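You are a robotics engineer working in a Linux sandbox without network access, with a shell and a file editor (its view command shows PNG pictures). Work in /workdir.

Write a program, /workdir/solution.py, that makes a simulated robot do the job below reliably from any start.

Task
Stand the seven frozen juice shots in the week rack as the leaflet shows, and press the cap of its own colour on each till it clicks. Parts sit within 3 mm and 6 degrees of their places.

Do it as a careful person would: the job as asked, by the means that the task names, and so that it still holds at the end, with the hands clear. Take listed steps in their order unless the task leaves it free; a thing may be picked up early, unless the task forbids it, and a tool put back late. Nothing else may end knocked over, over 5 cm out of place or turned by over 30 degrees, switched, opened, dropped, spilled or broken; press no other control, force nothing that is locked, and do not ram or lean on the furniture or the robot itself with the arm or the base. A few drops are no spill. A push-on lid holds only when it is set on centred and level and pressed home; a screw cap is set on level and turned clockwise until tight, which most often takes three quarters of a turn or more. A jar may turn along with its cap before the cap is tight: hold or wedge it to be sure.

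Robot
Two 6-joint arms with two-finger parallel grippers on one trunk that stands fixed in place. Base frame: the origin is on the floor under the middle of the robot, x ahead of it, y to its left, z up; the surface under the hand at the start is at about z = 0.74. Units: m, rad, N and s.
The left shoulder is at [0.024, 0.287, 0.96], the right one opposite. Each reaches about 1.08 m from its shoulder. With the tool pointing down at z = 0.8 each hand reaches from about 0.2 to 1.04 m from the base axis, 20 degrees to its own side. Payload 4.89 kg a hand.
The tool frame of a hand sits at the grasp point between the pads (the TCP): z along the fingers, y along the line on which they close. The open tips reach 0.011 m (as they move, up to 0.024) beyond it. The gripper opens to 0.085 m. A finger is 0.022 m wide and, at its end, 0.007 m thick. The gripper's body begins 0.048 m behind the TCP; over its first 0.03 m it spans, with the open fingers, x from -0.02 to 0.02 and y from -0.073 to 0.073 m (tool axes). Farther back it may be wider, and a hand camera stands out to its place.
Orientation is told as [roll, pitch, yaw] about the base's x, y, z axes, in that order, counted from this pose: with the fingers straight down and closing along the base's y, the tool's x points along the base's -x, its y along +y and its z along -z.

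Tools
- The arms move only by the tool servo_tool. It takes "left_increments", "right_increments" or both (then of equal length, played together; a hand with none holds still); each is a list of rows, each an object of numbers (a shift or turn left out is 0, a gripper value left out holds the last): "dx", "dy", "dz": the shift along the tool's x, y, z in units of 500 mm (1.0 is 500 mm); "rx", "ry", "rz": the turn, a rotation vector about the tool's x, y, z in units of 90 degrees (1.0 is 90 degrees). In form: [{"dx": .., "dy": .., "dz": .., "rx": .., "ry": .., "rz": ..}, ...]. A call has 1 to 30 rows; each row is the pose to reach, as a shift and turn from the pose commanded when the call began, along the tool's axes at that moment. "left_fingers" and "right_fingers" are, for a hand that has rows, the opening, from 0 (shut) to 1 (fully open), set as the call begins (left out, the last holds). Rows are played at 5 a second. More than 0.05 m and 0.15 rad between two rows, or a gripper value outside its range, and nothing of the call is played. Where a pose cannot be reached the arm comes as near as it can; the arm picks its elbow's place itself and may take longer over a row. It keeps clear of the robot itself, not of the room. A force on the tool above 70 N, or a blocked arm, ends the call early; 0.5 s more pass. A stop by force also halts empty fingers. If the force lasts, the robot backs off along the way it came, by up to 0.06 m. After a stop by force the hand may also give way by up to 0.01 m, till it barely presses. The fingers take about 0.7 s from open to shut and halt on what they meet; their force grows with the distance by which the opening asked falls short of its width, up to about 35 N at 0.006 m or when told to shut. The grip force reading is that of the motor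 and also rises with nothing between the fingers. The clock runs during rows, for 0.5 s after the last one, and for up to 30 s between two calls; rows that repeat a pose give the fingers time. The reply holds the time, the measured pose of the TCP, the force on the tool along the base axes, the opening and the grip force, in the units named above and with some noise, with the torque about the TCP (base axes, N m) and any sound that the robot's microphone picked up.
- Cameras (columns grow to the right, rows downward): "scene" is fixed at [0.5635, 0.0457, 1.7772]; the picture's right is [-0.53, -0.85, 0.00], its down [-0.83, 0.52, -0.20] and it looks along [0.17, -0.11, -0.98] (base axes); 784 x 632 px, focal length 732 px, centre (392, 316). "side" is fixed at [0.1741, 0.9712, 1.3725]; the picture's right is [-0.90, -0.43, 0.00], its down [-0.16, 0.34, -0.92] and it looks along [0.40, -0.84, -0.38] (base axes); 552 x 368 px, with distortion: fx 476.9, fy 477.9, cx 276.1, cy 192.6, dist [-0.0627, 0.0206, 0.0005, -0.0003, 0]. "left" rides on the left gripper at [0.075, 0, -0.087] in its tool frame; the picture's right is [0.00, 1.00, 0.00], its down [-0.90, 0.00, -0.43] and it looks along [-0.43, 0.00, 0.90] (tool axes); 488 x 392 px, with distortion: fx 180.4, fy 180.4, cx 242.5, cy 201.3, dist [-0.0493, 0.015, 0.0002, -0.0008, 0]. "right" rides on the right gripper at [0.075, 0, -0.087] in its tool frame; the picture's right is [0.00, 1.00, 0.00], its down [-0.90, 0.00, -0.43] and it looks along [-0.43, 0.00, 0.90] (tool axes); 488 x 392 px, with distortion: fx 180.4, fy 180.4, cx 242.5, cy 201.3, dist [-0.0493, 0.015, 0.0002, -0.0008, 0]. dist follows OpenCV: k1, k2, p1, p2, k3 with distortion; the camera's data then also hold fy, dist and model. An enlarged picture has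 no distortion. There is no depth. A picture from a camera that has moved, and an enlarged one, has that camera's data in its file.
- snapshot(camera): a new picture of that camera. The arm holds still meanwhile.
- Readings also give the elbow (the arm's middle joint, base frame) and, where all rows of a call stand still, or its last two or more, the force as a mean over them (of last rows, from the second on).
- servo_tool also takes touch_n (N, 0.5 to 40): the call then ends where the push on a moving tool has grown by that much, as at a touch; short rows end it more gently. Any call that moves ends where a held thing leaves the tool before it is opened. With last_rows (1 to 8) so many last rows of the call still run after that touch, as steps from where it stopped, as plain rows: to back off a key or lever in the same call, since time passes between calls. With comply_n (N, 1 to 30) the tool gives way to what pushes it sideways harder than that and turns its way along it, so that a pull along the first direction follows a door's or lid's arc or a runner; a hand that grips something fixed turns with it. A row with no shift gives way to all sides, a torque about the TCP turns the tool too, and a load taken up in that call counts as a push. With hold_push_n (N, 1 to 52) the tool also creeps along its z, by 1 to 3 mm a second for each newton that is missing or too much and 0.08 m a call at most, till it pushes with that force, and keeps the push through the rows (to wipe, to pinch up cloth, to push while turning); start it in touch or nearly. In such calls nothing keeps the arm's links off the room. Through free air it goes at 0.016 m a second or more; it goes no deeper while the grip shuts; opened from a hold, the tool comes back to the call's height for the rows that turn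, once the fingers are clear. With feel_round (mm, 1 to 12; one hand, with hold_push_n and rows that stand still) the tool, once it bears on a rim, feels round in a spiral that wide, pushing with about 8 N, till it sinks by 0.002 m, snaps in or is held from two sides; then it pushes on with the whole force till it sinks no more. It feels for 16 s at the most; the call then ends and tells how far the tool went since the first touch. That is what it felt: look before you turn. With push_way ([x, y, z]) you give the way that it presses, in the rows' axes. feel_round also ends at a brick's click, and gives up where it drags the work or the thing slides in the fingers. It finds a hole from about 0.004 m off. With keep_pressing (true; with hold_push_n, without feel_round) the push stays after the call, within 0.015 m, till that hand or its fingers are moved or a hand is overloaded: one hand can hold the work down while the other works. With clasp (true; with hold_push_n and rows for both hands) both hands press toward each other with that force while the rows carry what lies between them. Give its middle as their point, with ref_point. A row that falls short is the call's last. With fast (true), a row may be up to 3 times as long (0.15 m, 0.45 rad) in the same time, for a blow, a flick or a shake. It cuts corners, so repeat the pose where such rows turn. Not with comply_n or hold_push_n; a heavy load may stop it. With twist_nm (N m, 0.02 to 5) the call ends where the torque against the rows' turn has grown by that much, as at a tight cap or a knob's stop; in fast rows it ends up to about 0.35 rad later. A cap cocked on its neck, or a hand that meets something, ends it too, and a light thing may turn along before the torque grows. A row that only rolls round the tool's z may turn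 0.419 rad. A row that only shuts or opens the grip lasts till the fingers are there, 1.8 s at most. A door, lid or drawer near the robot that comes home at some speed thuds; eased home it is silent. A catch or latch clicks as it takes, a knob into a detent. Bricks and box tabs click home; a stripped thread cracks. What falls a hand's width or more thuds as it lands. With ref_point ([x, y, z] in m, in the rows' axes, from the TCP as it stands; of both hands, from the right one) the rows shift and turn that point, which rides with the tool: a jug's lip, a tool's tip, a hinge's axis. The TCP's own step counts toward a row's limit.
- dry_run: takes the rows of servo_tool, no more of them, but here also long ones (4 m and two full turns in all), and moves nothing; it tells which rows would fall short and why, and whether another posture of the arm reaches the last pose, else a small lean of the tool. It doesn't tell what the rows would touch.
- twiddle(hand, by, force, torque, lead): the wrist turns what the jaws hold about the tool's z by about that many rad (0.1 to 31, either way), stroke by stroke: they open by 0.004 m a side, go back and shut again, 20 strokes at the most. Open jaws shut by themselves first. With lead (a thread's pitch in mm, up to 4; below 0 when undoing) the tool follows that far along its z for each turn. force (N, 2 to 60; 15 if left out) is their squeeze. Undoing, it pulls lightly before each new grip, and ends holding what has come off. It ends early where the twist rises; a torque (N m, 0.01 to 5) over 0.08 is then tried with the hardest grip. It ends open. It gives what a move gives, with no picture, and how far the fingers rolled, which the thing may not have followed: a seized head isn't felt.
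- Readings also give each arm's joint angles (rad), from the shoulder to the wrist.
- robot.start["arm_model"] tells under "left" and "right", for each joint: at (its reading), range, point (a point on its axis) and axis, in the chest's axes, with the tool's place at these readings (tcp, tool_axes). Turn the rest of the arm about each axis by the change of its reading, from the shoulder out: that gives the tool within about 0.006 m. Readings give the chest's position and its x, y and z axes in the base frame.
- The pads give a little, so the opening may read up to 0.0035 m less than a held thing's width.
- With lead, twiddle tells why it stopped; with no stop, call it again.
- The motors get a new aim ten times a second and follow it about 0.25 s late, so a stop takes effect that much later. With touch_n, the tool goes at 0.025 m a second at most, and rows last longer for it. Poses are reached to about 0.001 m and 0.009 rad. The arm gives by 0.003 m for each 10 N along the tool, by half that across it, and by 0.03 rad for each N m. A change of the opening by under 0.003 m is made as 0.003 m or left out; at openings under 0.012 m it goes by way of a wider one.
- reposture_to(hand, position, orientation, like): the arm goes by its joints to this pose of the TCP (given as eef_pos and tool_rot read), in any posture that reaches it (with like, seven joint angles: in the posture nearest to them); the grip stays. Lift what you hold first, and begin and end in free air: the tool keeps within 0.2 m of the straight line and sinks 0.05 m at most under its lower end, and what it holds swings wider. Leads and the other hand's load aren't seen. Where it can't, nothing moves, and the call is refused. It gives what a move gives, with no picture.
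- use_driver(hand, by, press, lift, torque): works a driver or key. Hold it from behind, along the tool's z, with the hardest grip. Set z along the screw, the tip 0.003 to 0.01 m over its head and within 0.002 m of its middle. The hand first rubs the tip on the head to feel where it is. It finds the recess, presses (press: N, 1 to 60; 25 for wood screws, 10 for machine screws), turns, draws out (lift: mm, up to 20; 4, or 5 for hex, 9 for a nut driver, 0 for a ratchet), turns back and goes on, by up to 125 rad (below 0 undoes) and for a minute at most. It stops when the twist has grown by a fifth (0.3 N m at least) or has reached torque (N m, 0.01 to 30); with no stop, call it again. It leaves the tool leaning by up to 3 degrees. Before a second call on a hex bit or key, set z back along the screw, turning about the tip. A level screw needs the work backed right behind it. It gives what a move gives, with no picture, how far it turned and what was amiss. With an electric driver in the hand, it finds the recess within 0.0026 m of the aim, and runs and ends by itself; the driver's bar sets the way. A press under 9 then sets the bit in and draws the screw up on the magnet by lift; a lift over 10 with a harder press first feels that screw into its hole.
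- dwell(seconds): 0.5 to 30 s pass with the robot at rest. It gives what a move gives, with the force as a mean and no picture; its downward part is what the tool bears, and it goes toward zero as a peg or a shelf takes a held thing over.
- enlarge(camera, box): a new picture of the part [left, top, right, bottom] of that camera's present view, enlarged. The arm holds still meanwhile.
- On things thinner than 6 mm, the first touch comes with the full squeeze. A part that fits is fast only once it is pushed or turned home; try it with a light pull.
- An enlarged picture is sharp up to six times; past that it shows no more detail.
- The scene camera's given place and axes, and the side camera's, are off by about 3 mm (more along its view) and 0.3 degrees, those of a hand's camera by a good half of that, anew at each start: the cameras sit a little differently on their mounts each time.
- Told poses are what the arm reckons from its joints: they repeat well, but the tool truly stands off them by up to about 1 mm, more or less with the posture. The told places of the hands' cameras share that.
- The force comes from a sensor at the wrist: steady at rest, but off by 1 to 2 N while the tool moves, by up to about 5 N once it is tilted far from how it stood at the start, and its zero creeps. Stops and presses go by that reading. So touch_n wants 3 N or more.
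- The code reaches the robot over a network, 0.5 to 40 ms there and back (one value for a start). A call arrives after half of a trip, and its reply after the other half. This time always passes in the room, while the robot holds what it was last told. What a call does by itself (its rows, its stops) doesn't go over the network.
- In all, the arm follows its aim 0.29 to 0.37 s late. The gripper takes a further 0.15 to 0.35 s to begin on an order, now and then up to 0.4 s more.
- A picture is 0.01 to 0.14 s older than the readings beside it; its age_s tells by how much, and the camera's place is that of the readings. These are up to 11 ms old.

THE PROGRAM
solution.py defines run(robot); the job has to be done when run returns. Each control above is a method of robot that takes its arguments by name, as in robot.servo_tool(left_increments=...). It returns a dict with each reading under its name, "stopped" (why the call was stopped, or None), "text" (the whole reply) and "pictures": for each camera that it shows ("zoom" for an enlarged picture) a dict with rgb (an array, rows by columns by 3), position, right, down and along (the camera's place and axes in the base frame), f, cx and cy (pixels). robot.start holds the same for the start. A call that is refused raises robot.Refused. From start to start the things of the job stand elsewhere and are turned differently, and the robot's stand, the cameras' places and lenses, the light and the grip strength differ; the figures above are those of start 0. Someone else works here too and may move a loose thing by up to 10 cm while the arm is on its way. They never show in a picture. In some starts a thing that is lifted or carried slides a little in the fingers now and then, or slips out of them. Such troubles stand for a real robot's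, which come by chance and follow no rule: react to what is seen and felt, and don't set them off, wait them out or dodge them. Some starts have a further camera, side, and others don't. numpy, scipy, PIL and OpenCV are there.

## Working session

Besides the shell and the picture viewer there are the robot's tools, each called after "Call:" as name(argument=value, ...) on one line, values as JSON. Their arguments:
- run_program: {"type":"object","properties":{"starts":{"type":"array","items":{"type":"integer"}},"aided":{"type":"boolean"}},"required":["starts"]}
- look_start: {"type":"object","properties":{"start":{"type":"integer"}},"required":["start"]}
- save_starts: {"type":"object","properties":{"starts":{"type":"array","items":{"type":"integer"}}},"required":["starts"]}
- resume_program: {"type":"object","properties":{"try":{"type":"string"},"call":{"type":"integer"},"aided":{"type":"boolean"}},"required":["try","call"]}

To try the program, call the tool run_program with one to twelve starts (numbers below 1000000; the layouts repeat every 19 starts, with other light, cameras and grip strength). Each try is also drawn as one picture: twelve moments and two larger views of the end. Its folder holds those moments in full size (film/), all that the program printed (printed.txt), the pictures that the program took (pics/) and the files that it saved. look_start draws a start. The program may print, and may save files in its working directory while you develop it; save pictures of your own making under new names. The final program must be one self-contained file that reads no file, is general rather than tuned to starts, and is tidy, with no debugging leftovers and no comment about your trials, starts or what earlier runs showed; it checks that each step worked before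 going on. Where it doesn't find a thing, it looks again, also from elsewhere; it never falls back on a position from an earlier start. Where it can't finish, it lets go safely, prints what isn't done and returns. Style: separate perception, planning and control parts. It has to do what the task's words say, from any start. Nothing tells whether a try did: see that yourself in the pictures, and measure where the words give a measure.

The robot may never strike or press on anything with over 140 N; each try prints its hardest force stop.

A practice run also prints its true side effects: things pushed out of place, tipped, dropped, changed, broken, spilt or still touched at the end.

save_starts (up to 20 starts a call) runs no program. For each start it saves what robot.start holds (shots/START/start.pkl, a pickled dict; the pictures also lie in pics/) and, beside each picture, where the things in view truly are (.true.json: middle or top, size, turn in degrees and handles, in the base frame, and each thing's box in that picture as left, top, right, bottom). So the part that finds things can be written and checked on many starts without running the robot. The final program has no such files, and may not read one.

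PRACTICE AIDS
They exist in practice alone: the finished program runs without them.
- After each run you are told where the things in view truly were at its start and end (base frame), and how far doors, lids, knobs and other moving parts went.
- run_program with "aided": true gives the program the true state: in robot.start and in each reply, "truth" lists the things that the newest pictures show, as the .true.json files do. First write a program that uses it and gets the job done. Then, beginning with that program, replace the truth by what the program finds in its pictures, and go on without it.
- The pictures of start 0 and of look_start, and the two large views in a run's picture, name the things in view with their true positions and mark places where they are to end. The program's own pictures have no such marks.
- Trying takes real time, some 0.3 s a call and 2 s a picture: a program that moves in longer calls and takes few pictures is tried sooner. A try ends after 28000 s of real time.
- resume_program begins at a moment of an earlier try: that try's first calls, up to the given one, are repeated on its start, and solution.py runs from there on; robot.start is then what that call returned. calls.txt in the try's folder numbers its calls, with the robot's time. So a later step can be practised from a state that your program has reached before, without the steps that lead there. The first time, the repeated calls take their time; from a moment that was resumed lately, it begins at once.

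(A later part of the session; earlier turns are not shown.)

Call:
run_program(starts=[412,413,414,415,416,417,418,504,509,514,519,524])

```text
start 412: the program ran to its end; ended at 682 s after 334 calls; force stops 0; side effects: none; picture: runs/025_start412/film.png
truly, at the start (base frame, m): week rack middle [0.788, -0.029, 0.755], turned -83.0 degrees; ginger shot bottle middle [0.596, 0.075, 0.781], turned 29.0 degrees; kale shot bottle middle [0.656, -0.053, 0.781], turned 53.0 degrees; beet shot bottle middle [0.88, 0.235, 0.781], turned -172.0 degrees; carrot shot bottle middle [0.49, 0.04, 0.781], turned -128.0 degrees; coconut shot bottle middle [0.574, -0.085, 0.781], turned -106.0 degrees; berry shot bottle middle [0.598, 0.19, 0.781], turned 104.0 degrees; melon shot bottle middle [0.659, 0.147, 0.781], turned -76.0 degrees; yellow bottle cap middle [0.932, -0.291, 0.748], turned -175.0 degrees; green bottle cap middle [0.672, 0.021, 0.748], turned -88.0 degrees; purple bottle cap middle [0.834, -0.364, 0.748], turned -2.0 degrees; orange bottle cap middle [0.614, -0.163, 0.748], turned -178.0 degrees; white bottle cap middle [0.589, -0.269, 0.748], turned -34.0 degrees; red bottle cap middle [0.799, -0.249, 0.748], turned -37.0 degrees; pink bottle cap middle [0.754, -0.379, 0.748], turned 106.0 degrees; hopper middle [0.665, 0.44, 0.766], turned -90.0 degrees
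truly, at the end (base frame, m): week rack middle [0.788, -0.03, 0.755], turned -83.0 degrees; ginger shot bottle middle [0.813, 0.063, 0.789], turned -85.0 degrees; kale shot bottle middle [0.819, 0.004, 0.789], turned -84.0 degrees; beet shot bottle middle [0.825, -0.055, 0.789], turned -82.0 degrees; carrot shot bottle middle [0.834, -0.115, 0.789], turned -83.0 degrees; coconut shot bottle middle [0.758, 0.027, 0.789], turned -82.0 degrees; berry shot bottle middle [0.765, -0.033, 0.789], turned -83.0 degrees; melon shot bottle middle [0.772, -0.092, 0.789], turned -83.0 degrees; yellow bottle cap middle [0.813, 0.063, 0.825], turned -175.0 degrees; green bottle cap middle [0.819, 0.004, 0.825], turned -88.0 degrees; purple bottle cap middle [0.825, -0.055, 0.825], turned -2.0 degrees; orange bottle cap middle [0.834, -0.115, 0.825], turned -168.0 degrees; white bottle cap middle [0.758, 0.027, 0.825], turned -34.0 degrees; red bottle cap middle [0.765, -0.033, 0.825], turned -36.0 degrees; pink bottle cap middle [0.772, -0.092, 0.825], turned 145.0 degrees; hopper middle [0.665, 0.44, 0.766], turned -90.0 degrees
All seven shots stand in the rack with their caps on.

start 413: the program ran to its end; ended at 700 s after 354 calls; force stops 0; side effects: none; picture: runs/025_start413/film.png
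truly, at the start (base frame, m): week rack middle [0.757, -0.045, 0.755], turned -96.0 degrees; ginger shot bottle middle [0.57, 0.268, 0.781], turned -142.0 degrees; kale shot bottle middle [0.74, 0.185, 0.781], turned 156.0 degrees; beet shot bottle middle [0.582, 0.33, 0.781], turned 163.0 degrees; carrot shot bottle middle [0.807, 0.193, 0.781], turned -100.0 degrees; coconut shot bottle middle [0.58, 0.101, 0.781], turned 152.0 degrees; berry shot bottle middle [0.602, 0.175, 0.781], turned -74.0 degrees; melon shot bottle middle [0.633, 0.028, 0.781], turned 108.0 degrees; yellow bottle cap middle [0.783, -0.314, 0.748], turned 172.0 degrees; green bottle cap middle [0.539, -0.097, 0.748], turned -59.0 degrees; purple bottle cap middle [0.771, -0.227, 0.748], turned 10.0 degrees; orange bottle cap middle [0.642, -0.234, 0.748], turned 154.0 degrees; white bottle cap middle [0.478, -0.154, 0.748], turned -90.0 degrees; red bottle cap middle [0.626, -0.045, 0.748], turned -153.0 degrees; pink bottle cap middle [0.687, -0.338, 0.748], turned -87.0 degrees; pulp cup middle [0.74, 0.368, 0.793], turned -90.0 degrees
truly, at the end (base frame, m): week rack middle [0.758, -0.045, 0.755], turned -96.0 degrees; ginger shot bottle middle [0.802, 0.041, 0.789], turned -96.0 degrees; kale shot bottle middle [0.796, -0.019, 0.789], turned -96.0 degrees; beet shot bottle middle [0.79, -0.078, 0.789], turned -97.0 degrees; carrot shot bottle middle [0.783, -0.137, 0.789], turned -96.0 degrees; coconut shot bottle middle [0.741, 0.018, 0.789], turned -95.0 degrees; berry shot bottle middle [0.735, -0.042, 0.789], turned -94.0 degrees; melon shot bottle middle [0.729, -0.102, 0.789], turned -98.0 degrees; yellow bottle cap middle [0.802, 0.041, 0.825], turned 172.0 degrees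; green bottle cap middle [0.796, -0.019, 0.825], turned -54.0 degrees; purple bottle cap middle [0.79, -0.078, 0.825], turned 10.0 degrees; orange bottle cap middle [0.783, -0.137, 0.825], turned 153.0 degrees; white bottle cap middle [0.741, 0.018, 0.825], turned -92.0 degrees; red bottle cap middle [0.735, -0.042, 0.825], turned -153.0 degrees; pink bottle cap middle [0.729, -0.102, 0.825], turned -87.0 degrees; hopper middle [0.615, 0.44, 0.766], turned -90.0 degrees
All seven shots stand in the rack with their caps on.

start 414: the program ran to its end; ended at 793 s after 382 calls; force stops 0; side effects: none; picture: runs/025_start414/film.png
truly, at the start (base frame, m): week rack middle [0.716, -0.107, 0.755], turned 92.0 degrees; ginger shot bottle middle [0.688, 0.127, 0.781], turned 86.0 degrees; kale shot bottle middle [0.575, 0.011, 0.781], turned -124.0 degrees; beet shot bottle middle [0.705, 0.214, 0.781], turned -133.0 degrees; carrot shot bottle middle [0.58, -0.076, 0.781], turned 130.0 degrees; coconut shot bottle middle [0.515, 0.14, 0.781], turned -3.0 degrees; berry shot bottle middle [0.884, 0.225, 0.781], turned -135.0 degrees; melon shot bottle middle [0.635, 0.213, 0.781], turned -55.0 degrees; yellow bottle cap middle [0.692, -0.296, 0.748], turned -139.0 degrees; green bottle cap middle [0.445, -0.272, 0.748], turned 146.0 degrees; purple bottle cap middle [0.516, -0.223, 0.748], turned 113.0 degrees; orange bottle cap middle [0.635, -0.436, 0.748], turned -4.0 degrees; white bottle cap middle [0.548, -0.152, 0.748], turned 63.0 degrees; red bottle cap middle [0.504, -0.082, 0.748], turned -171.0 degrees; pink bottle cap middle [0.603, -0.313, 0.748], turned 25.0 degrees; pulp cup middle [0.69, 0.318, 0.793], turned -90.0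 degrees
truly, at the end (base frame, m): week rack middle [0.717, -0.107, 0.755], turned 92.0 degrees; ginger shot bottle middle [0.686, -0.198, 0.789], turned 91.0 degrees; kale shot bottle middle [0.683, -0.138, 0.789], turned 93.0 degrees; beet shot bottle middle [0.682, -0.079, 0.789], turned 91.0 degrees; carrot shot bottle middle [0.68, -0.019, 0.789], turned 92.0 degrees; coconut shot bottle middle [0.744, -0.166, 0.789], turned 90.0 degrees; berry shot bottle middle [0.742, -0.106, 0.789], turned 91.0 degrees; melon shot bottle middle [0.738, -0.046, 0.789], turned 91.0 degrees; yellow bottle cap middle [0.686, -0.198, 0.825], turned -139.0 degrees; green bottle cap middle [0.683, -0.138, 0.825], turned 146.0 degrees; purple bottle cap middle [0.682, -0.079, 0.825], turned 113.0 degrees; orange bottle cap middle [0.68, -0.019, 0.825], turned 81.0 degrees; white bottle cap middle [0.744, -0.166, 0.825], turned 57.0 degrees; red bottle cap middle [0.742, -0.106, 0.825], turned -171.0 degrees; pink bottle cap middle [0.738, -0.046, 0.825], turned 25.0 degrees; hopper middle [0.565, 0.39, 0.766], turned -90.0 degrees
white bottle: it slipped out of the fingers
All seven shots stand in the rack with their caps on.

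start 415: the program ran to its end; ended at 805 s after 385 calls; force stops 0; side effects: none; picture: runs/025_start415/film.png
truly, at the start (base frame, m): week rack middle [0.832, -0.016, 0.755], turned -92.0 degrees; ginger shot bottle middle [0.638, 0.039, 0.781], turned 73.0 degrees; kale shot bottle middle [0.49, 0.187, 0.781], turned 101.0 degrees; beet shot bottle middle [0.777, 0.145, 0.781], turned 94.0 degrees; carrot shot bottle middle [0.557, 0.035, 0.781], turned -26.0 degrees; coconut shot bottle middle [0.846, 0.207, 0.781], turned 105.0 degrees; berry shot bottle middle [0.947, 0.247, 0.781], turned -49.0 degrees; melon shot bottle middle [0.631, 0.182, 0.781], turned 158.0 degrees; yellow bottle cap middle [0.857, -0.183, 0.748], turned 29.0 degrees; green bottle cap middle [0.68, -0.23, 0.748], turned 48.0 degrees; purple bottle cap middle [0.599, -0.329, 0.748], turned 28.0 degrees; orange bottle cap middle [0.665, -0.134, 0.748], turned -159.0 degrees; white bottle cap middle [0.611, -0.213, 0.748], turned 13.0 degrees; red bottle cap middle [0.733, -0.085, 0.748], turned -89.0 degrees; pink bottle cap middle [0.783, -0.188, 0.748], turned -160.0 degrees; hopper middle [0.665, 0.44, 0.766], turned -90.0 degrees
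truly, at the end (base frame, m): week rack middle [0.834, -0.016, 0.755], turned -93.0 degrees; ginger shot bottle middle [0.873, 0.073, 0.789], turned -92.0 degrees; kale shot bottle middle [0.871, 0.013, 0.789], turned -93.0 degrees; beet shot bottle middle [0.867, -0.047, 0.789], turned -93.0 degrees; carrot shot bottle middle [0.865, -0.107, 0.789], turned -93.0 degrees; coconut shot bottle middle [0.814, 0.046, 0.789], turned -93.0 degrees; berry shot bottle middle [0.81, -0.014, 0.789], turned -94.0 degrees; melon shot bottle middle [0.808, -0.074, 0.789], turned -92.0 degrees; yellow bottle cap middle [0.873, 0.073, 0.825], turned 14.0 degrees; green bottle cap middle [0.871, 0.013, 0.825], turned 47.0 degrees; purple bottle cap middle [0.867, -0.047, 0.825], turned 27.0 degrees; orange bottle cap middle [0.865, -0.107, 0.825], turned -160.0 degrees; white bottle cap middle [0.814, 0.046, 0.825], turned 13.0 degrees; red bottle cap middle [0.81, -0.014, 0.825], turned -74.0 degrees; pink bottle cap middle [0.808, -0.074, 0.825], turned -170.0 degrees; hopper middle [0.665, 0.44, 0.766], turned -90.0 degrees
yellow bottle: it slipped out of the fingers
All seven shots stand in the rack with their caps on.

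start 416: the program ran to its end; ended at 720 s after 357 calls; force stops 0; side effects: none; picture: runs/025_start416/film.png
truly, at the start (base frame, m): week rack middle [0.81, -0.02, 0.755], turned -90.0 degrees; ginger shot bottle middle [0.805, 0.214, 0.781], turned 93.0 degrees; kale shot bottle middle [0.839, -0.225, 0.781], turned 139.0 degrees; beet shot bottle middle [0.851, 0.155, 0.781], turned 6.0 degrees; carrot shot bottle middle [0.68, 0.207, 0.781], turned -93.0 degrees; coconut shot bottle middle [0.571, 0.047, 0.781], turned -64.0 degrees; berry shot bottle middle [0.718, 0.295, 0.781], turned 76.0 degrees; melon shot bottle middle [0.635, 0.082, 0.781], turned 74.0 degrees; yellow bottle cap middle [0.668, -0.004, 0.748], turned -143.0 degrees; green bottle cap middle [0.601, -0.06, 0.748], turned -161.0 degrees; purple bottle cap middle [0.792, -0.325, 0.748], turned 23.0 degrees; orange bottle cap middle [0.717, -0.194, 0.748], turned -22.0 degrees; white bottle cap middle [0.706, -0.128, 0.748], turned 52.0 degrees; red bottle cap middle [0.698, 0.074, 0.748], turned 71.0 degrees; pink bottle cap middle [0.618, -0.276, 0.748], turned -37.0 degrees; hopper middle [0.665, 0.44, 0.766], turned -90.0 degrees
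truly, at the end (base frame, m): week rack middle [0.81, -0.02, 0.755], turned -90.0 degrees; ginger shot bottle middle [0.844, 0.069, 0.789], turned -91.0 degrees; kale shot bottle middle [0.845, 0.009, 0.789], turned -90.0 degrees; beet shot bottle middle [0.846, -0.051, 0.789], turned -92.0 degrees; carrot shot bottle middle [0.845, -0.111, 0.789], turned -90.0 degrees; coconut shot bottle middle [0.787, 0.039, 0.789], turned -91.0 degrees; berry shot bottle middle [0.785, -0.021, 0.789], turned -90.0 degrees; melon shot bottle middle [0.787, -0.08, 0.789], turned -92.0 degrees; yellow bottle cap middle [0.844, 0.069, 0.825], turned -144.0 degrees; green bottle cap middle [0.845, 0.009, 0.825], turned -161.0 degrees; purple bottle cap middle [0.846, -0.051, 0.825], turned 19.0 degrees; orange bottle cap middle [0.845, -0.111, 0.825], turned -24.0 degrees; white bottle cap middle [0.787, 0.039, 0.825], turned 51.0 degrees; red bottle cap middle [0.785, -0.021, 0.825], turned 71.0 degrees; pink bottle cap middle [0.787, -0.08, 0.825], turned -36.0 degrees; hopper middle [0.665, 0.44, 0.766], turned -90.0 degrees
purple cap: it is not where it should be
All seven shots stand in the rack with their caps on.

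start 417: the program ran to its end; ended at 785 s after 374 calls; force stops 0; side effects: none; picture: runs/025_start417/film.png
truly, at the start (base frame, m): week rack middle [0.783, -0.02, 0.755], turned -93.0 degrees; ginger shot bottle middle [0.45, 0.055, 0.781], turned -12.0 degrees; kale shot bottle middle [0.617, -0.25, 0.781], turned 17.0 degrees; beet shot bottle middle [0.937, 0.244, 0.781], turned 104.0 degrees; carrot shot bottle middle [0.689, 0.274, 0.781], turned -96.0 degrees; coconut shot bottle middle [0.576, 0.159, 0.781], turned 89.0 degrees; berry shot bottle middle [0.797, 0.201, 0.781], turned 165.0 degrees; melon shot bottle middle [0.587, 0.29, 0.781], turned 125.0 degrees; yellow bottle cap middle [0.725, -0.354, 0.748], turned -141.0 degrees; green bottle cap middle [0.688, -0.202, 0.748], turned 38.0 degrees; purple bottle cap middle [0.612, 0.044, 0.748], turned 19.0 degrees; orange bottle cap middle [0.501, -0.017, 0.748], turned -175.0 degrees; white bottle cap middle [0.501, -0.216, 0.748], turned 0.0 degrees; red bottle cap middle [0.665, -0.073, 0.748], turned 167.0 degrees; pink bottle cap middle [0.763, -0.246, 0.748], turned -77.0 degrees; pulp cup middle [0.74, 0.368, 0.793], turned -90.0 degrees
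truly, at the end (base frame, m): week rack middle [0.783, -0.02, 0.755], turned -93.0 degrees; ginger shot bottle middle [0.824, 0.067, 0.789], turned -92.0 degrees; kale shot bottle middle [0.821, 0.008, 0.789], turned -91.0 degrees; beet shot bottle middle [0.816, -0.052, 0.789], turned -92.0 degrees; carrot shot bottle middle [0.813, -0.111, 0.789], turned -94.0 degrees; coconut shot bottle middle [0.763, 0.042, 0.789], turned -93.0 degrees; berry shot bottle middle [0.759, -0.019, 0.789], turned -92.0 degrees; melon shot bottle middle [0.756, -0.078, 0.789], turned -94.0 degrees; yellow bottle cap middle [0.824, 0.067, 0.825], turned -126.0 degrees; green bottle cap middle [0.821, 0.008, 0.825], turned 45.0 degrees; purple bottle cap middle [0.816, -0.052, 0.825], turned 19.0 degrees; orange bottle cap middle [0.813, -0.111, 0.825], turned -175.0 degrees; white bottle cap middle [0.763, 0.042, 0.825], turned 1.0 degrees; red bottle cap middle [0.759, -0.019, 0.825], turned 164.0 degrees; pink bottle cap middle [0.756, -0.078, 0.825], turned -77.0 degrees; hopper middle [0.615, 0.44, 0.766], turned -90.0 degrees
green cap: it is not where it should be
All seven shots stand in the rack with their caps on.

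start 418: the program ran to its end; ended at 705 s after 343 calls; force stops 0; side effects: none; picture: runs/025_start418/film.png
truly, at the start (base frame, m): week rack middle [0.853, -0.083, 0.755], turned -86.0 degrees; ginger shot bottle middle [0.871, 0.202, 0.781], turned -126.0 degrees; kale shot bottle middle [0.556, 0.098, 0.781], turned -90.0 degrees; beet shot bottle middle [0.809, 0.238, 0.781], turned 179.0 degrees; carrot shot bottle middle [0.697, -0.068, 0.781], turned 145.0 degrees; coconut shot bottle middle [0.744, 0.137, 0.781], turned 68.0 degrees; berry shot bottle middle [0.666, -0.004, 0.781], turned -162.0 degrees; melon shot bottle middle [0.918, 0.114, 0.781], turned -171.0 degrees; yellow bottle cap middle [0.819, -0.267, 0.748], turned 35.0 degrees; green bottle cap middle [0.612, -0.176, 0.748], turned 57.0 degrees; purple bottle cap middle [0.733, -0.259, 0.748], turned -4.0 degrees; orange bottle cap middle [0.898, -0.272, 0.748], turned -6.0 degrees; white bottle cap middle [0.538, -0.17, 0.748], turned 129.0 degrees; red bottle cap middle [0.871, -0.327, 0.748], turned -95.0 degrees; pink bottle cap middle [0.733, -0.163, 0.748], turned -74.0 degrees; hopper middle [0.715, 0.39, 0.766], turned -90.0 degrees
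truly, at the end (base frame, m): week rack middle [0.854, -0.082, 0.755], turned -86.0 degrees; ginger shot bottle middle [0.882, 0.011, 0.789], turned -86.0 degrees; kale shot bottle middle [0.886, -0.05, 0.789], turned -86.0 degrees; beet shot bottle middle [0.89, -0.109, 0.789], turned -85.0 degrees; carrot shot bottle middle [0.894, -0.169, 0.789], turned -86.0 degrees; coconut shot bottle middle [0.826, -0.024, 0.789], turned -87.0 degrees; berry shot bottle middle [0.83, -0.083, 0.789], turned -86.0 degrees; melon shot bottle middle [0.835, -0.143, 0.789], turned -86.0 degrees; yellow bottle cap middle [0.882, 0.011, 0.825], turned 35.0 degrees; green bottle cap middle [0.886, -0.05, 0.825], turned 56.0 degrees; purple bottle cap middle [0.89, -0.109, 0.825], turned -5.0 degrees; orange bottle cap middle [0.894, -0.169, 0.825], turned -6.0 degrees; white bottle cap middle [0.826, -0.024, 0.825], turned 129.0 degrees; red bottle cap middle [0.83, -0.083, 0.825], turned -95.0 degrees; pink bottle cap middle [0.835, -0.143, 0.825], turned -74.0 degrees; hopper middle [0.715, 0.39, 0.766], turned -90.0 degrees
All seven shots stand in the rack with their caps on.

start 504: the program ran to its end; ended at 674 s after 337 calls; force stops 0; side effects: none; picture: runs/025_start504/film.png
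truly, at the start (base frame, m): week rack middle [0.803, -0.076, 0.755], turned -82.0 degrees; ginger shot bottle middle [0.608, -0.134, 0.781], turned 29.0 degrees; kale shot bottle middle [0.556, -0.043, 0.781], turned 108.0 degrees; beet shot bottle middle [0.73, 0.096, 0.781], turned -169.0 degrees; carrot shot bottle middle [0.759, 0.18, 0.781], turned -99.0 degrees; coconut shot bottle middle [0.583, 0.152, 0.781], turned -147.0 degrees; berry shot bottle middle [0.624, -0.062, 0.781], turned 90.0 degrees; melon shot bottle middle [0.676, -0.001, 0.781], turned -163.0 degrees; yellow bottle cap middle [0.678, -0.431, 0.748], turned -173.0 degrees; green bottle cap middle [0.718, -0.31, 0.748], turned -113.0 degrees; purple bottle cap middle [0.688, -0.368, 0.748], turned -58.0 degrees; orange bottle cap middle [0.533, -0.176, 0.748], turned -22.0 degrees; white bottle cap middle [0.792, -0.263, 0.748], turned -71.0 degrees; red bottle cap middle [0.827, -0.384, 0.748], turned 7.0 degrees; pink bottle cap middle [0.682, -0.201, 0.748], turned 135.0 degrees; pulp cup middle [0.79, 0.318, 0.793], turned -90.0 degrees
truly, at the end (base frame, m): week rack middle [0.803, -0.076, 0.755], turned -82.0 degrees; ginger shot bottle middle [0.826, 0.017, 0.789], turned -80.0 degrees; kale shot bottle middle [0.834, -0.041, 0.789], turned -83.0 degrees; beet shot bottle middle [0.841, -0.102, 0.789], turned -81.0 degrees; carrot shot bottle middle [0.849, -0.16, 0.789], turned -83.0 degrees; coconut shot bottle middle [0.77, -0.02, 0.789], turned -84.0 degrees; berry shot bottle middle [0.778, -0.079, 0.789], turned -80.0 degrees; melon shot bottle middle [0.787, -0.139, 0.789], turned -81.0 degrees; yellow bottle cap middle [0.826, 0.017, 0.825], turned -98.0 degrees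; green bottle cap middle [0.834, -0.041, 0.825], turned -113.0 degrees; purple bottle cap middle [0.841, -0.102, 0.825], turned -58.0 degrees; orange bottle cap middle [0.849, -0.16, 0.825], turned -22.0 degrees; white bottle cap middle [0.77, -0.02, 0.825], turned -71.0 degrees; red bottle cap middle [0.778, -0.079, 0.825], turned 58.0 degrees; pink bottle cap middle [0.787, -0.139, 0.825], turned 135.0 degrees; hopper middle [0.665, 0.39, 0.766], turned -90.0 degrees
All seven shots stand in the rack with their caps on.

start 509: the program ran to its end; ended at 797 s after 378 calls; force stops 0; side effects: none; picture: runs/025_start509/film.png
truly, at the start (base frame, m): week rack middle [0.716, -0.106, 0.755], turned 92.0 degrees; ginger shot bottle middle [0.688, 0.128, 0.781], turned 86.0 degrees; kale shot bottle middle [0.575, 0.012, 0.781], turned -124.0 degrees; beet shot bottle middle [0.704, 0.215, 0.781], turned -133.0 degrees; carrot shot bottle middle [0.58, -0.076, 0.781], turned 130.0 degrees; coconut shot bottle middle [0.515, 0.141, 0.781], turned -2.0 degrees; berry shot bottle middle [0.884, 0.226, 0.781], turned -135.0 degrees; melon shot bottle middle [0.635, 0.213, 0.781], turned -55.0 degrees; yellow bottle cap middle [0.692, -0.296, 0.748], turned -139.0 degrees; green bottle cap middle [0.445, -0.272, 0.748], turned 146.0 degrees; purple bottle cap middle [0.516, -0.222, 0.748], turned 113.0 degrees; orange bottle cap middle [0.636, -0.436, 0.748], turned -4.0 degrees; white bottle cap middle [0.548, -0.152, 0.748], turned 63.0 degrees; red bottle cap middle [0.504, -0.082, 0.748], turned -171.0 degrees; pink bottle cap middle [0.603, -0.313, 0.748], turned 25.0 degrees; pulp cup middle [0.69, 0.318, 0.793], turned -90.0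 degrees
truly, at the end (base frame, m): week rack middle [0.717, -0.106, 0.755], turned 92.0 degrees; ginger shot bottle middle [0.683, -0.196, 0.789], turned 93.0 degrees; kale shot bottle middle [0.682, -0.137, 0.789], turned 94.0 degrees; beet shot bottle middle [0.68, -0.076, 0.789], turned 94.0 degrees; carrot shot bottle middle [0.678, -0.017, 0.789], turned 91.0 degrees; coconut shot bottle middle [0.741, -0.165, 0.789], turned 89.0 degrees; berry shot bottle middle [0.741, -0.105, 0.789], turned 91.0 degrees; melon shot bottle middle [0.738, -0.045, 0.789], turned 94.0 degrees; yellow bottle cap middle [0.683, -0.196, 0.825], turned -139.0 degrees; green bottle cap middle [0.682, -0.137, 0.825], turned 146.0 degrees; purple bottle cap middle [0.68, -0.076, 0.825], turned 113.0 degrees; orange bottle cap middle [0.678, -0.017, 0.825], turned 80.0 degrees; white bottle cap middle [0.741, -0.165, 0.825], turned 63.0 degrees; red bottle cap middle [0.741, -0.105, 0.825], turned 179.0 degrees; pink bottle cap middle [0.738, -0.045, 0.825], turned 25.0 degrees; hopper middle [0.565, 0.39, 0.766], turned -90.0 degrees
All seven shots stand in the rack with their caps on.

start 514: the program ran to its end; ended at 791 s after 381 calls; force stops 0; side effects: none; picture: runs/025_start514/film.png
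truly, at the start (base frame, m): week rack middle [0.831, 0.026, 0.755], turned -87.0 degrees; ginger shot bottle middle [0.787, 0.245, 0.781], turned 43.0 degrees; kale shot bottle middle [0.682, 0.211, 0.781], turned 16.0 degrees; beet shot bottle middle [0.684, 0.063, 0.781], turned 137.0 degrees; carrot shot bottle middle [0.695, -0.165, 0.781], turned -163.0 degrees; coconut shot bottle middle [0.612, 0.016, 0.781], turned 61.0 degrees; berry shot bottle middle [0.886, 0.266, 0.781], turned 88.0 degrees; melon shot bottle middle [0.514, 0.155, 0.781], turned 121.0 degrees; yellow bottle cap middle [0.74, -0.232, 0.748], turned 59.0 degrees; green bottle cap middle [0.578, -0.048, 0.748], turned -1.0 degrees; purple bottle cap middle [0.725, -0.008, 0.748], turned -109.0 degrees; orange bottle cap middle [0.866, -0.201, 0.748], turned -18.0 degrees; white bottle cap middle [0.589, -0.203, 0.748], turned -99.0 degrees; red bottle cap middle [0.624, -0.118, 0.748], turned 39.0 degrees; pink bottle cap middle [0.809, -0.182, 0.748], turned 139.0 degrees; pulp cup middle [0.79, 0.368, 0.793], turned -90.0 degrees
truly, at the end (base frame, m): week rack middle [0.833, 0.026, 0.755], turned -89.0 degrees; ginger shot bottle middle [0.865, 0.118, 0.789], turned -88.0 degrees; kale shot bottle middle [0.868, 0.058, 0.789], turned -87.0 degrees; beet shot bottle middle [0.869, -0.002, 0.789], turned -89.0 degrees; carrot shot bottle middle [0.87, -0.062, 0.789], turned -88.0 degrees; coconut shot bottle middle [0.808, 0.087, 0.789], turned -89.0 degrees; berry shot bottle middle [0.808, 0.027, 0.789], turned -89.0 degrees; melon shot bottle middle [0.81, -0.034, 0.789], turned -83.0 degrees; yellow bottle cap middle [0.865, 0.118, 0.825], turned 64.0 degrees; green bottle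 cap middle [0.868, 0.058, 0.825], turned 34.0 degrees; purple bottle cap middle [0.869, -0.002, 0.825], turned -109.0 degrees; orange bottle cap middle [0.87, -0.062, 0.825], turned 51.0 degrees; white bottle cap middle [0.808, 0.087, 0.825], turned -97.0 degrees; red bottle cap middle [0.808, 0.027, 0.825], turned 39.0 degrees; pink bottle cap middle [0.81, -0.034, 0.825], turned 139.0 degrees; hopper middle [0.665, 0.44, 0.766], turned -90.0 degrees
orange cap: it slipped out of the fingers
All seven shots stand in the rack with their caps on.

start 519: the program ran to its end; ended at 839 s after 390 calls; force stops 0; side effects: none; picture: runs/025_start519/film.png
truly, at the start (base frame, m): week rack middle [0.904, -0.112, 0.755], turned -81.0 degrees; ginger shot bottle middle [0.701, -0.023, 0.781], turned 143.0 degrees; kale shot bottle middle [0.856, 0.223, 0.781], turned 171.0 degrees; beet shot bottle middle [0.913, 0.14, 0.781], turned -42.0 degrees; carrot shot bottle middle [0.997, 0.179, 0.781], turned 158.0 degrees; coconut shot bottle middle [0.664, 0.062, 0.781], turned -152.0 degrees; berry shot bottle middle [0.794, 0.255, 0.781], turned 168.0 degrees; melon shot bottle middle [0.783, 0.197, 0.781], turned 161.0 degrees; yellow bottle cap middle [0.875, -0.386, 0.748], turned -114.0 degrees; green bottle cap middle [0.671, -0.156, 0.748], turned 42.0 degrees; purple bottle cap middle [0.887, -0.3, 0.748], turned 125.0 degrees; orange bottle cap middle [0.748, -0.102, 0.748], turned -177.0 degrees; white bottle cap middle [0.61, -0.162, 0.748], turned 109.0 degrees; red bottle cap middle [0.784, 0.018, 0.748], turned -167.0 degrees; pink bottle cap middle [0.664, -0.095, 0.748], turned 177.0 degrees; hopper middle [0.765, 0.39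, 0.766], turned -90.0 degrees
truly, at the end (base frame, m): week rack middle [0.904, -0.112, 0.755], turned -81.0 degrees; ginger shot bottle middle [0.924, -0.017, 0.789], turned -83.0 degrees; kale shot bottle middle [0.934, -0.077, 0.789], turned -80.0 degrees; beet shot bottle middle [0.943, -0.136, 0.789], turned -81.0 degrees; carrot shot bottle middle [0.952, -0.195, 0.789], turned -81.0 degrees; coconut shot bottle middle [0.872, -0.056, 0.789], turned -81.0 degrees; berry shot bottle middle [0.88, -0.116, 0.789], turned -82.0 degrees; melon shot bottle middle [0.89, -0.175, 0.789], turned -82.0 degrees; yellow bottle cap middle [0.924, -0.017, 0.825], turned -79.0 degrees; green bottle cap middle [0.934, -0.077, 0.825], turned 32.0 degrees; purple bottle cap middle [0.943, -0.136, 0.825], turned 125.0 degrees; orange bottle cap middle [0.952, -0.195, 0.825], turned -177.0 degrees; white bottle cap middle [0.872, -0.056, 0.825], turned 108.0 degrees; red bottle cap middle [0.88, -0.116, 0.825], turned -167.0 degrees; pink bottle cap middle [0.89, -0.175, 0.825], turned 176.0 degrees; spout stopper middle [0.745, 0.492, 0.752], turned -90.0 degrees
All seven shots stand in the rack with their caps on.

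start 524: the program ran to its end; ended at 780 s after 356 calls; force stops 0; side effects: none; picture: runs/025_start524/film.png
truly, at the start (base frame, m): week rack middle [0.853, -0.021, 0.755], turned -96.0 degrees; ginger shot bottle middle [0.619, -0.047, 0.781], turned 57.0 degrees; kale shot bottle middle [0.974, 0.342, 0.781], turned 18.0 degrees; beet shot bottle middle [1.03, 0.24, 0.781], turned -20.0 degrees; carrot shot bottle middle [0.717, 0.039, 0.781], turned 124.0 degrees; coconut shot bottle middle [0.928, 0.249, 0.781], turned -152.0 degrees; berry shot bottle middle [0.653, 0.192, 0.781], turned 20.0 degrees; melon shot bottle middle [0.71, 0.18, 0.781], turned -91.0 degrees; yellow bottle cap middle [0.722, -0.223, 0.748], turned -159.0 degrees; green bottle cap middle [0.722, -0.096, 0.748], turned -79.0 degrees; purple bottle cap middle [0.697, -0.158, 0.748], turned -10.0 degrees; orange bottle cap middle [0.873, -0.206, 0.748], turned -80.0 degrees; white bottle cap middle [0.667, -0.233, 0.748], turned -50.0 degrees; red bottle cap middle [0.746, -0.282, 0.748], turned 157.0 degrees; pink bottle cap middle [0.955, -0.31, 0.748], turned -103.0 degrees; hopper middle [0.715, 0.44, 0.766], turned -90.0 degrees
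truly, at the end (base frame, m): week rack middle [0.853, -0.02, 0.755], turned -96.0 degrees; ginger shot bottle middle [0.897, 0.067, 0.789], turned -96.0 degrees; kale shot bottle middle [0.891, 0.007, 0.789], turned -97.0 degrees; beet shot bottle middle [0.884, -0.053, 0.789], turned -96.0 degrees; carrot shot bottle middle [0.878, -0.114, 0.789], turned -94.0 degrees; coconut shot bottle middle [0.836, 0.042, 0.789], turned -97.0 degrees; berry shot bottle middle [0.83, -0.017, 0.789], turned -96.0 degrees; melon shot bottle middle [0.823, -0.077, 0.789], turned -94.0 degrees; yellow bottle cap middle [0.897, 0.067, 0.825], turned -159.0 degrees; green bottle cap middle [0.891, 0.007, 0.825], turned -79.0 degrees; purple bottle cap middle [0.884, -0.053, 0.825], turned -9.0 degrees; orange bottle cap middle [0.878, -0.114, 0.825], turned -80.0 degrees; white bottle cap middle [0.836, 0.042, 0.825], turned -50.0 degrees; red bottle cap middle [0.83, -0.017, 0.825], turned 156.0 degrees; pink bottle cap middle [0.823, -0.077, 0.825], turned -103.0 degrees; hopper middle [0.715, 0.44, 0.766], turned -90.0 degrees
orange bottle: it slipped out of the fingers
All seven shots stand in the rack with their caps on.
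```

```bash
cd /workdir && cmp solution.py final.py && wc -l solution.py && ls runs | tail -30 && cat runs/025_start514/printed.txt | head -60 && grep -n "LABEL_SLACK" solution.py
```

```text
2101 solution.py
022_start301
022_start302
022_start303
023_start201
023_start205
023_start213
024_start400
024_start401
024_start402
024_start403
024_start404
024_start405
024_start406
024_start407
024_start408
024_start409
024_start410
024_start411
025_start412
025_start413
025_start414
025_start415
025_start416
025_start417
025_start418
025_start504
025_start509
025_start514
025_start519
025_start524
orange cap: it slipped out of the fingers
All seven shots stand in the rack with their caps on.
226:LABEL_SLACK = math.radians(4)               # how far a label may be turned from the front
834:        return abs(wrap(self.way - way)) > LABEL_SLACK + max(self.doubt - LABEL_SURE, 0.0)
```

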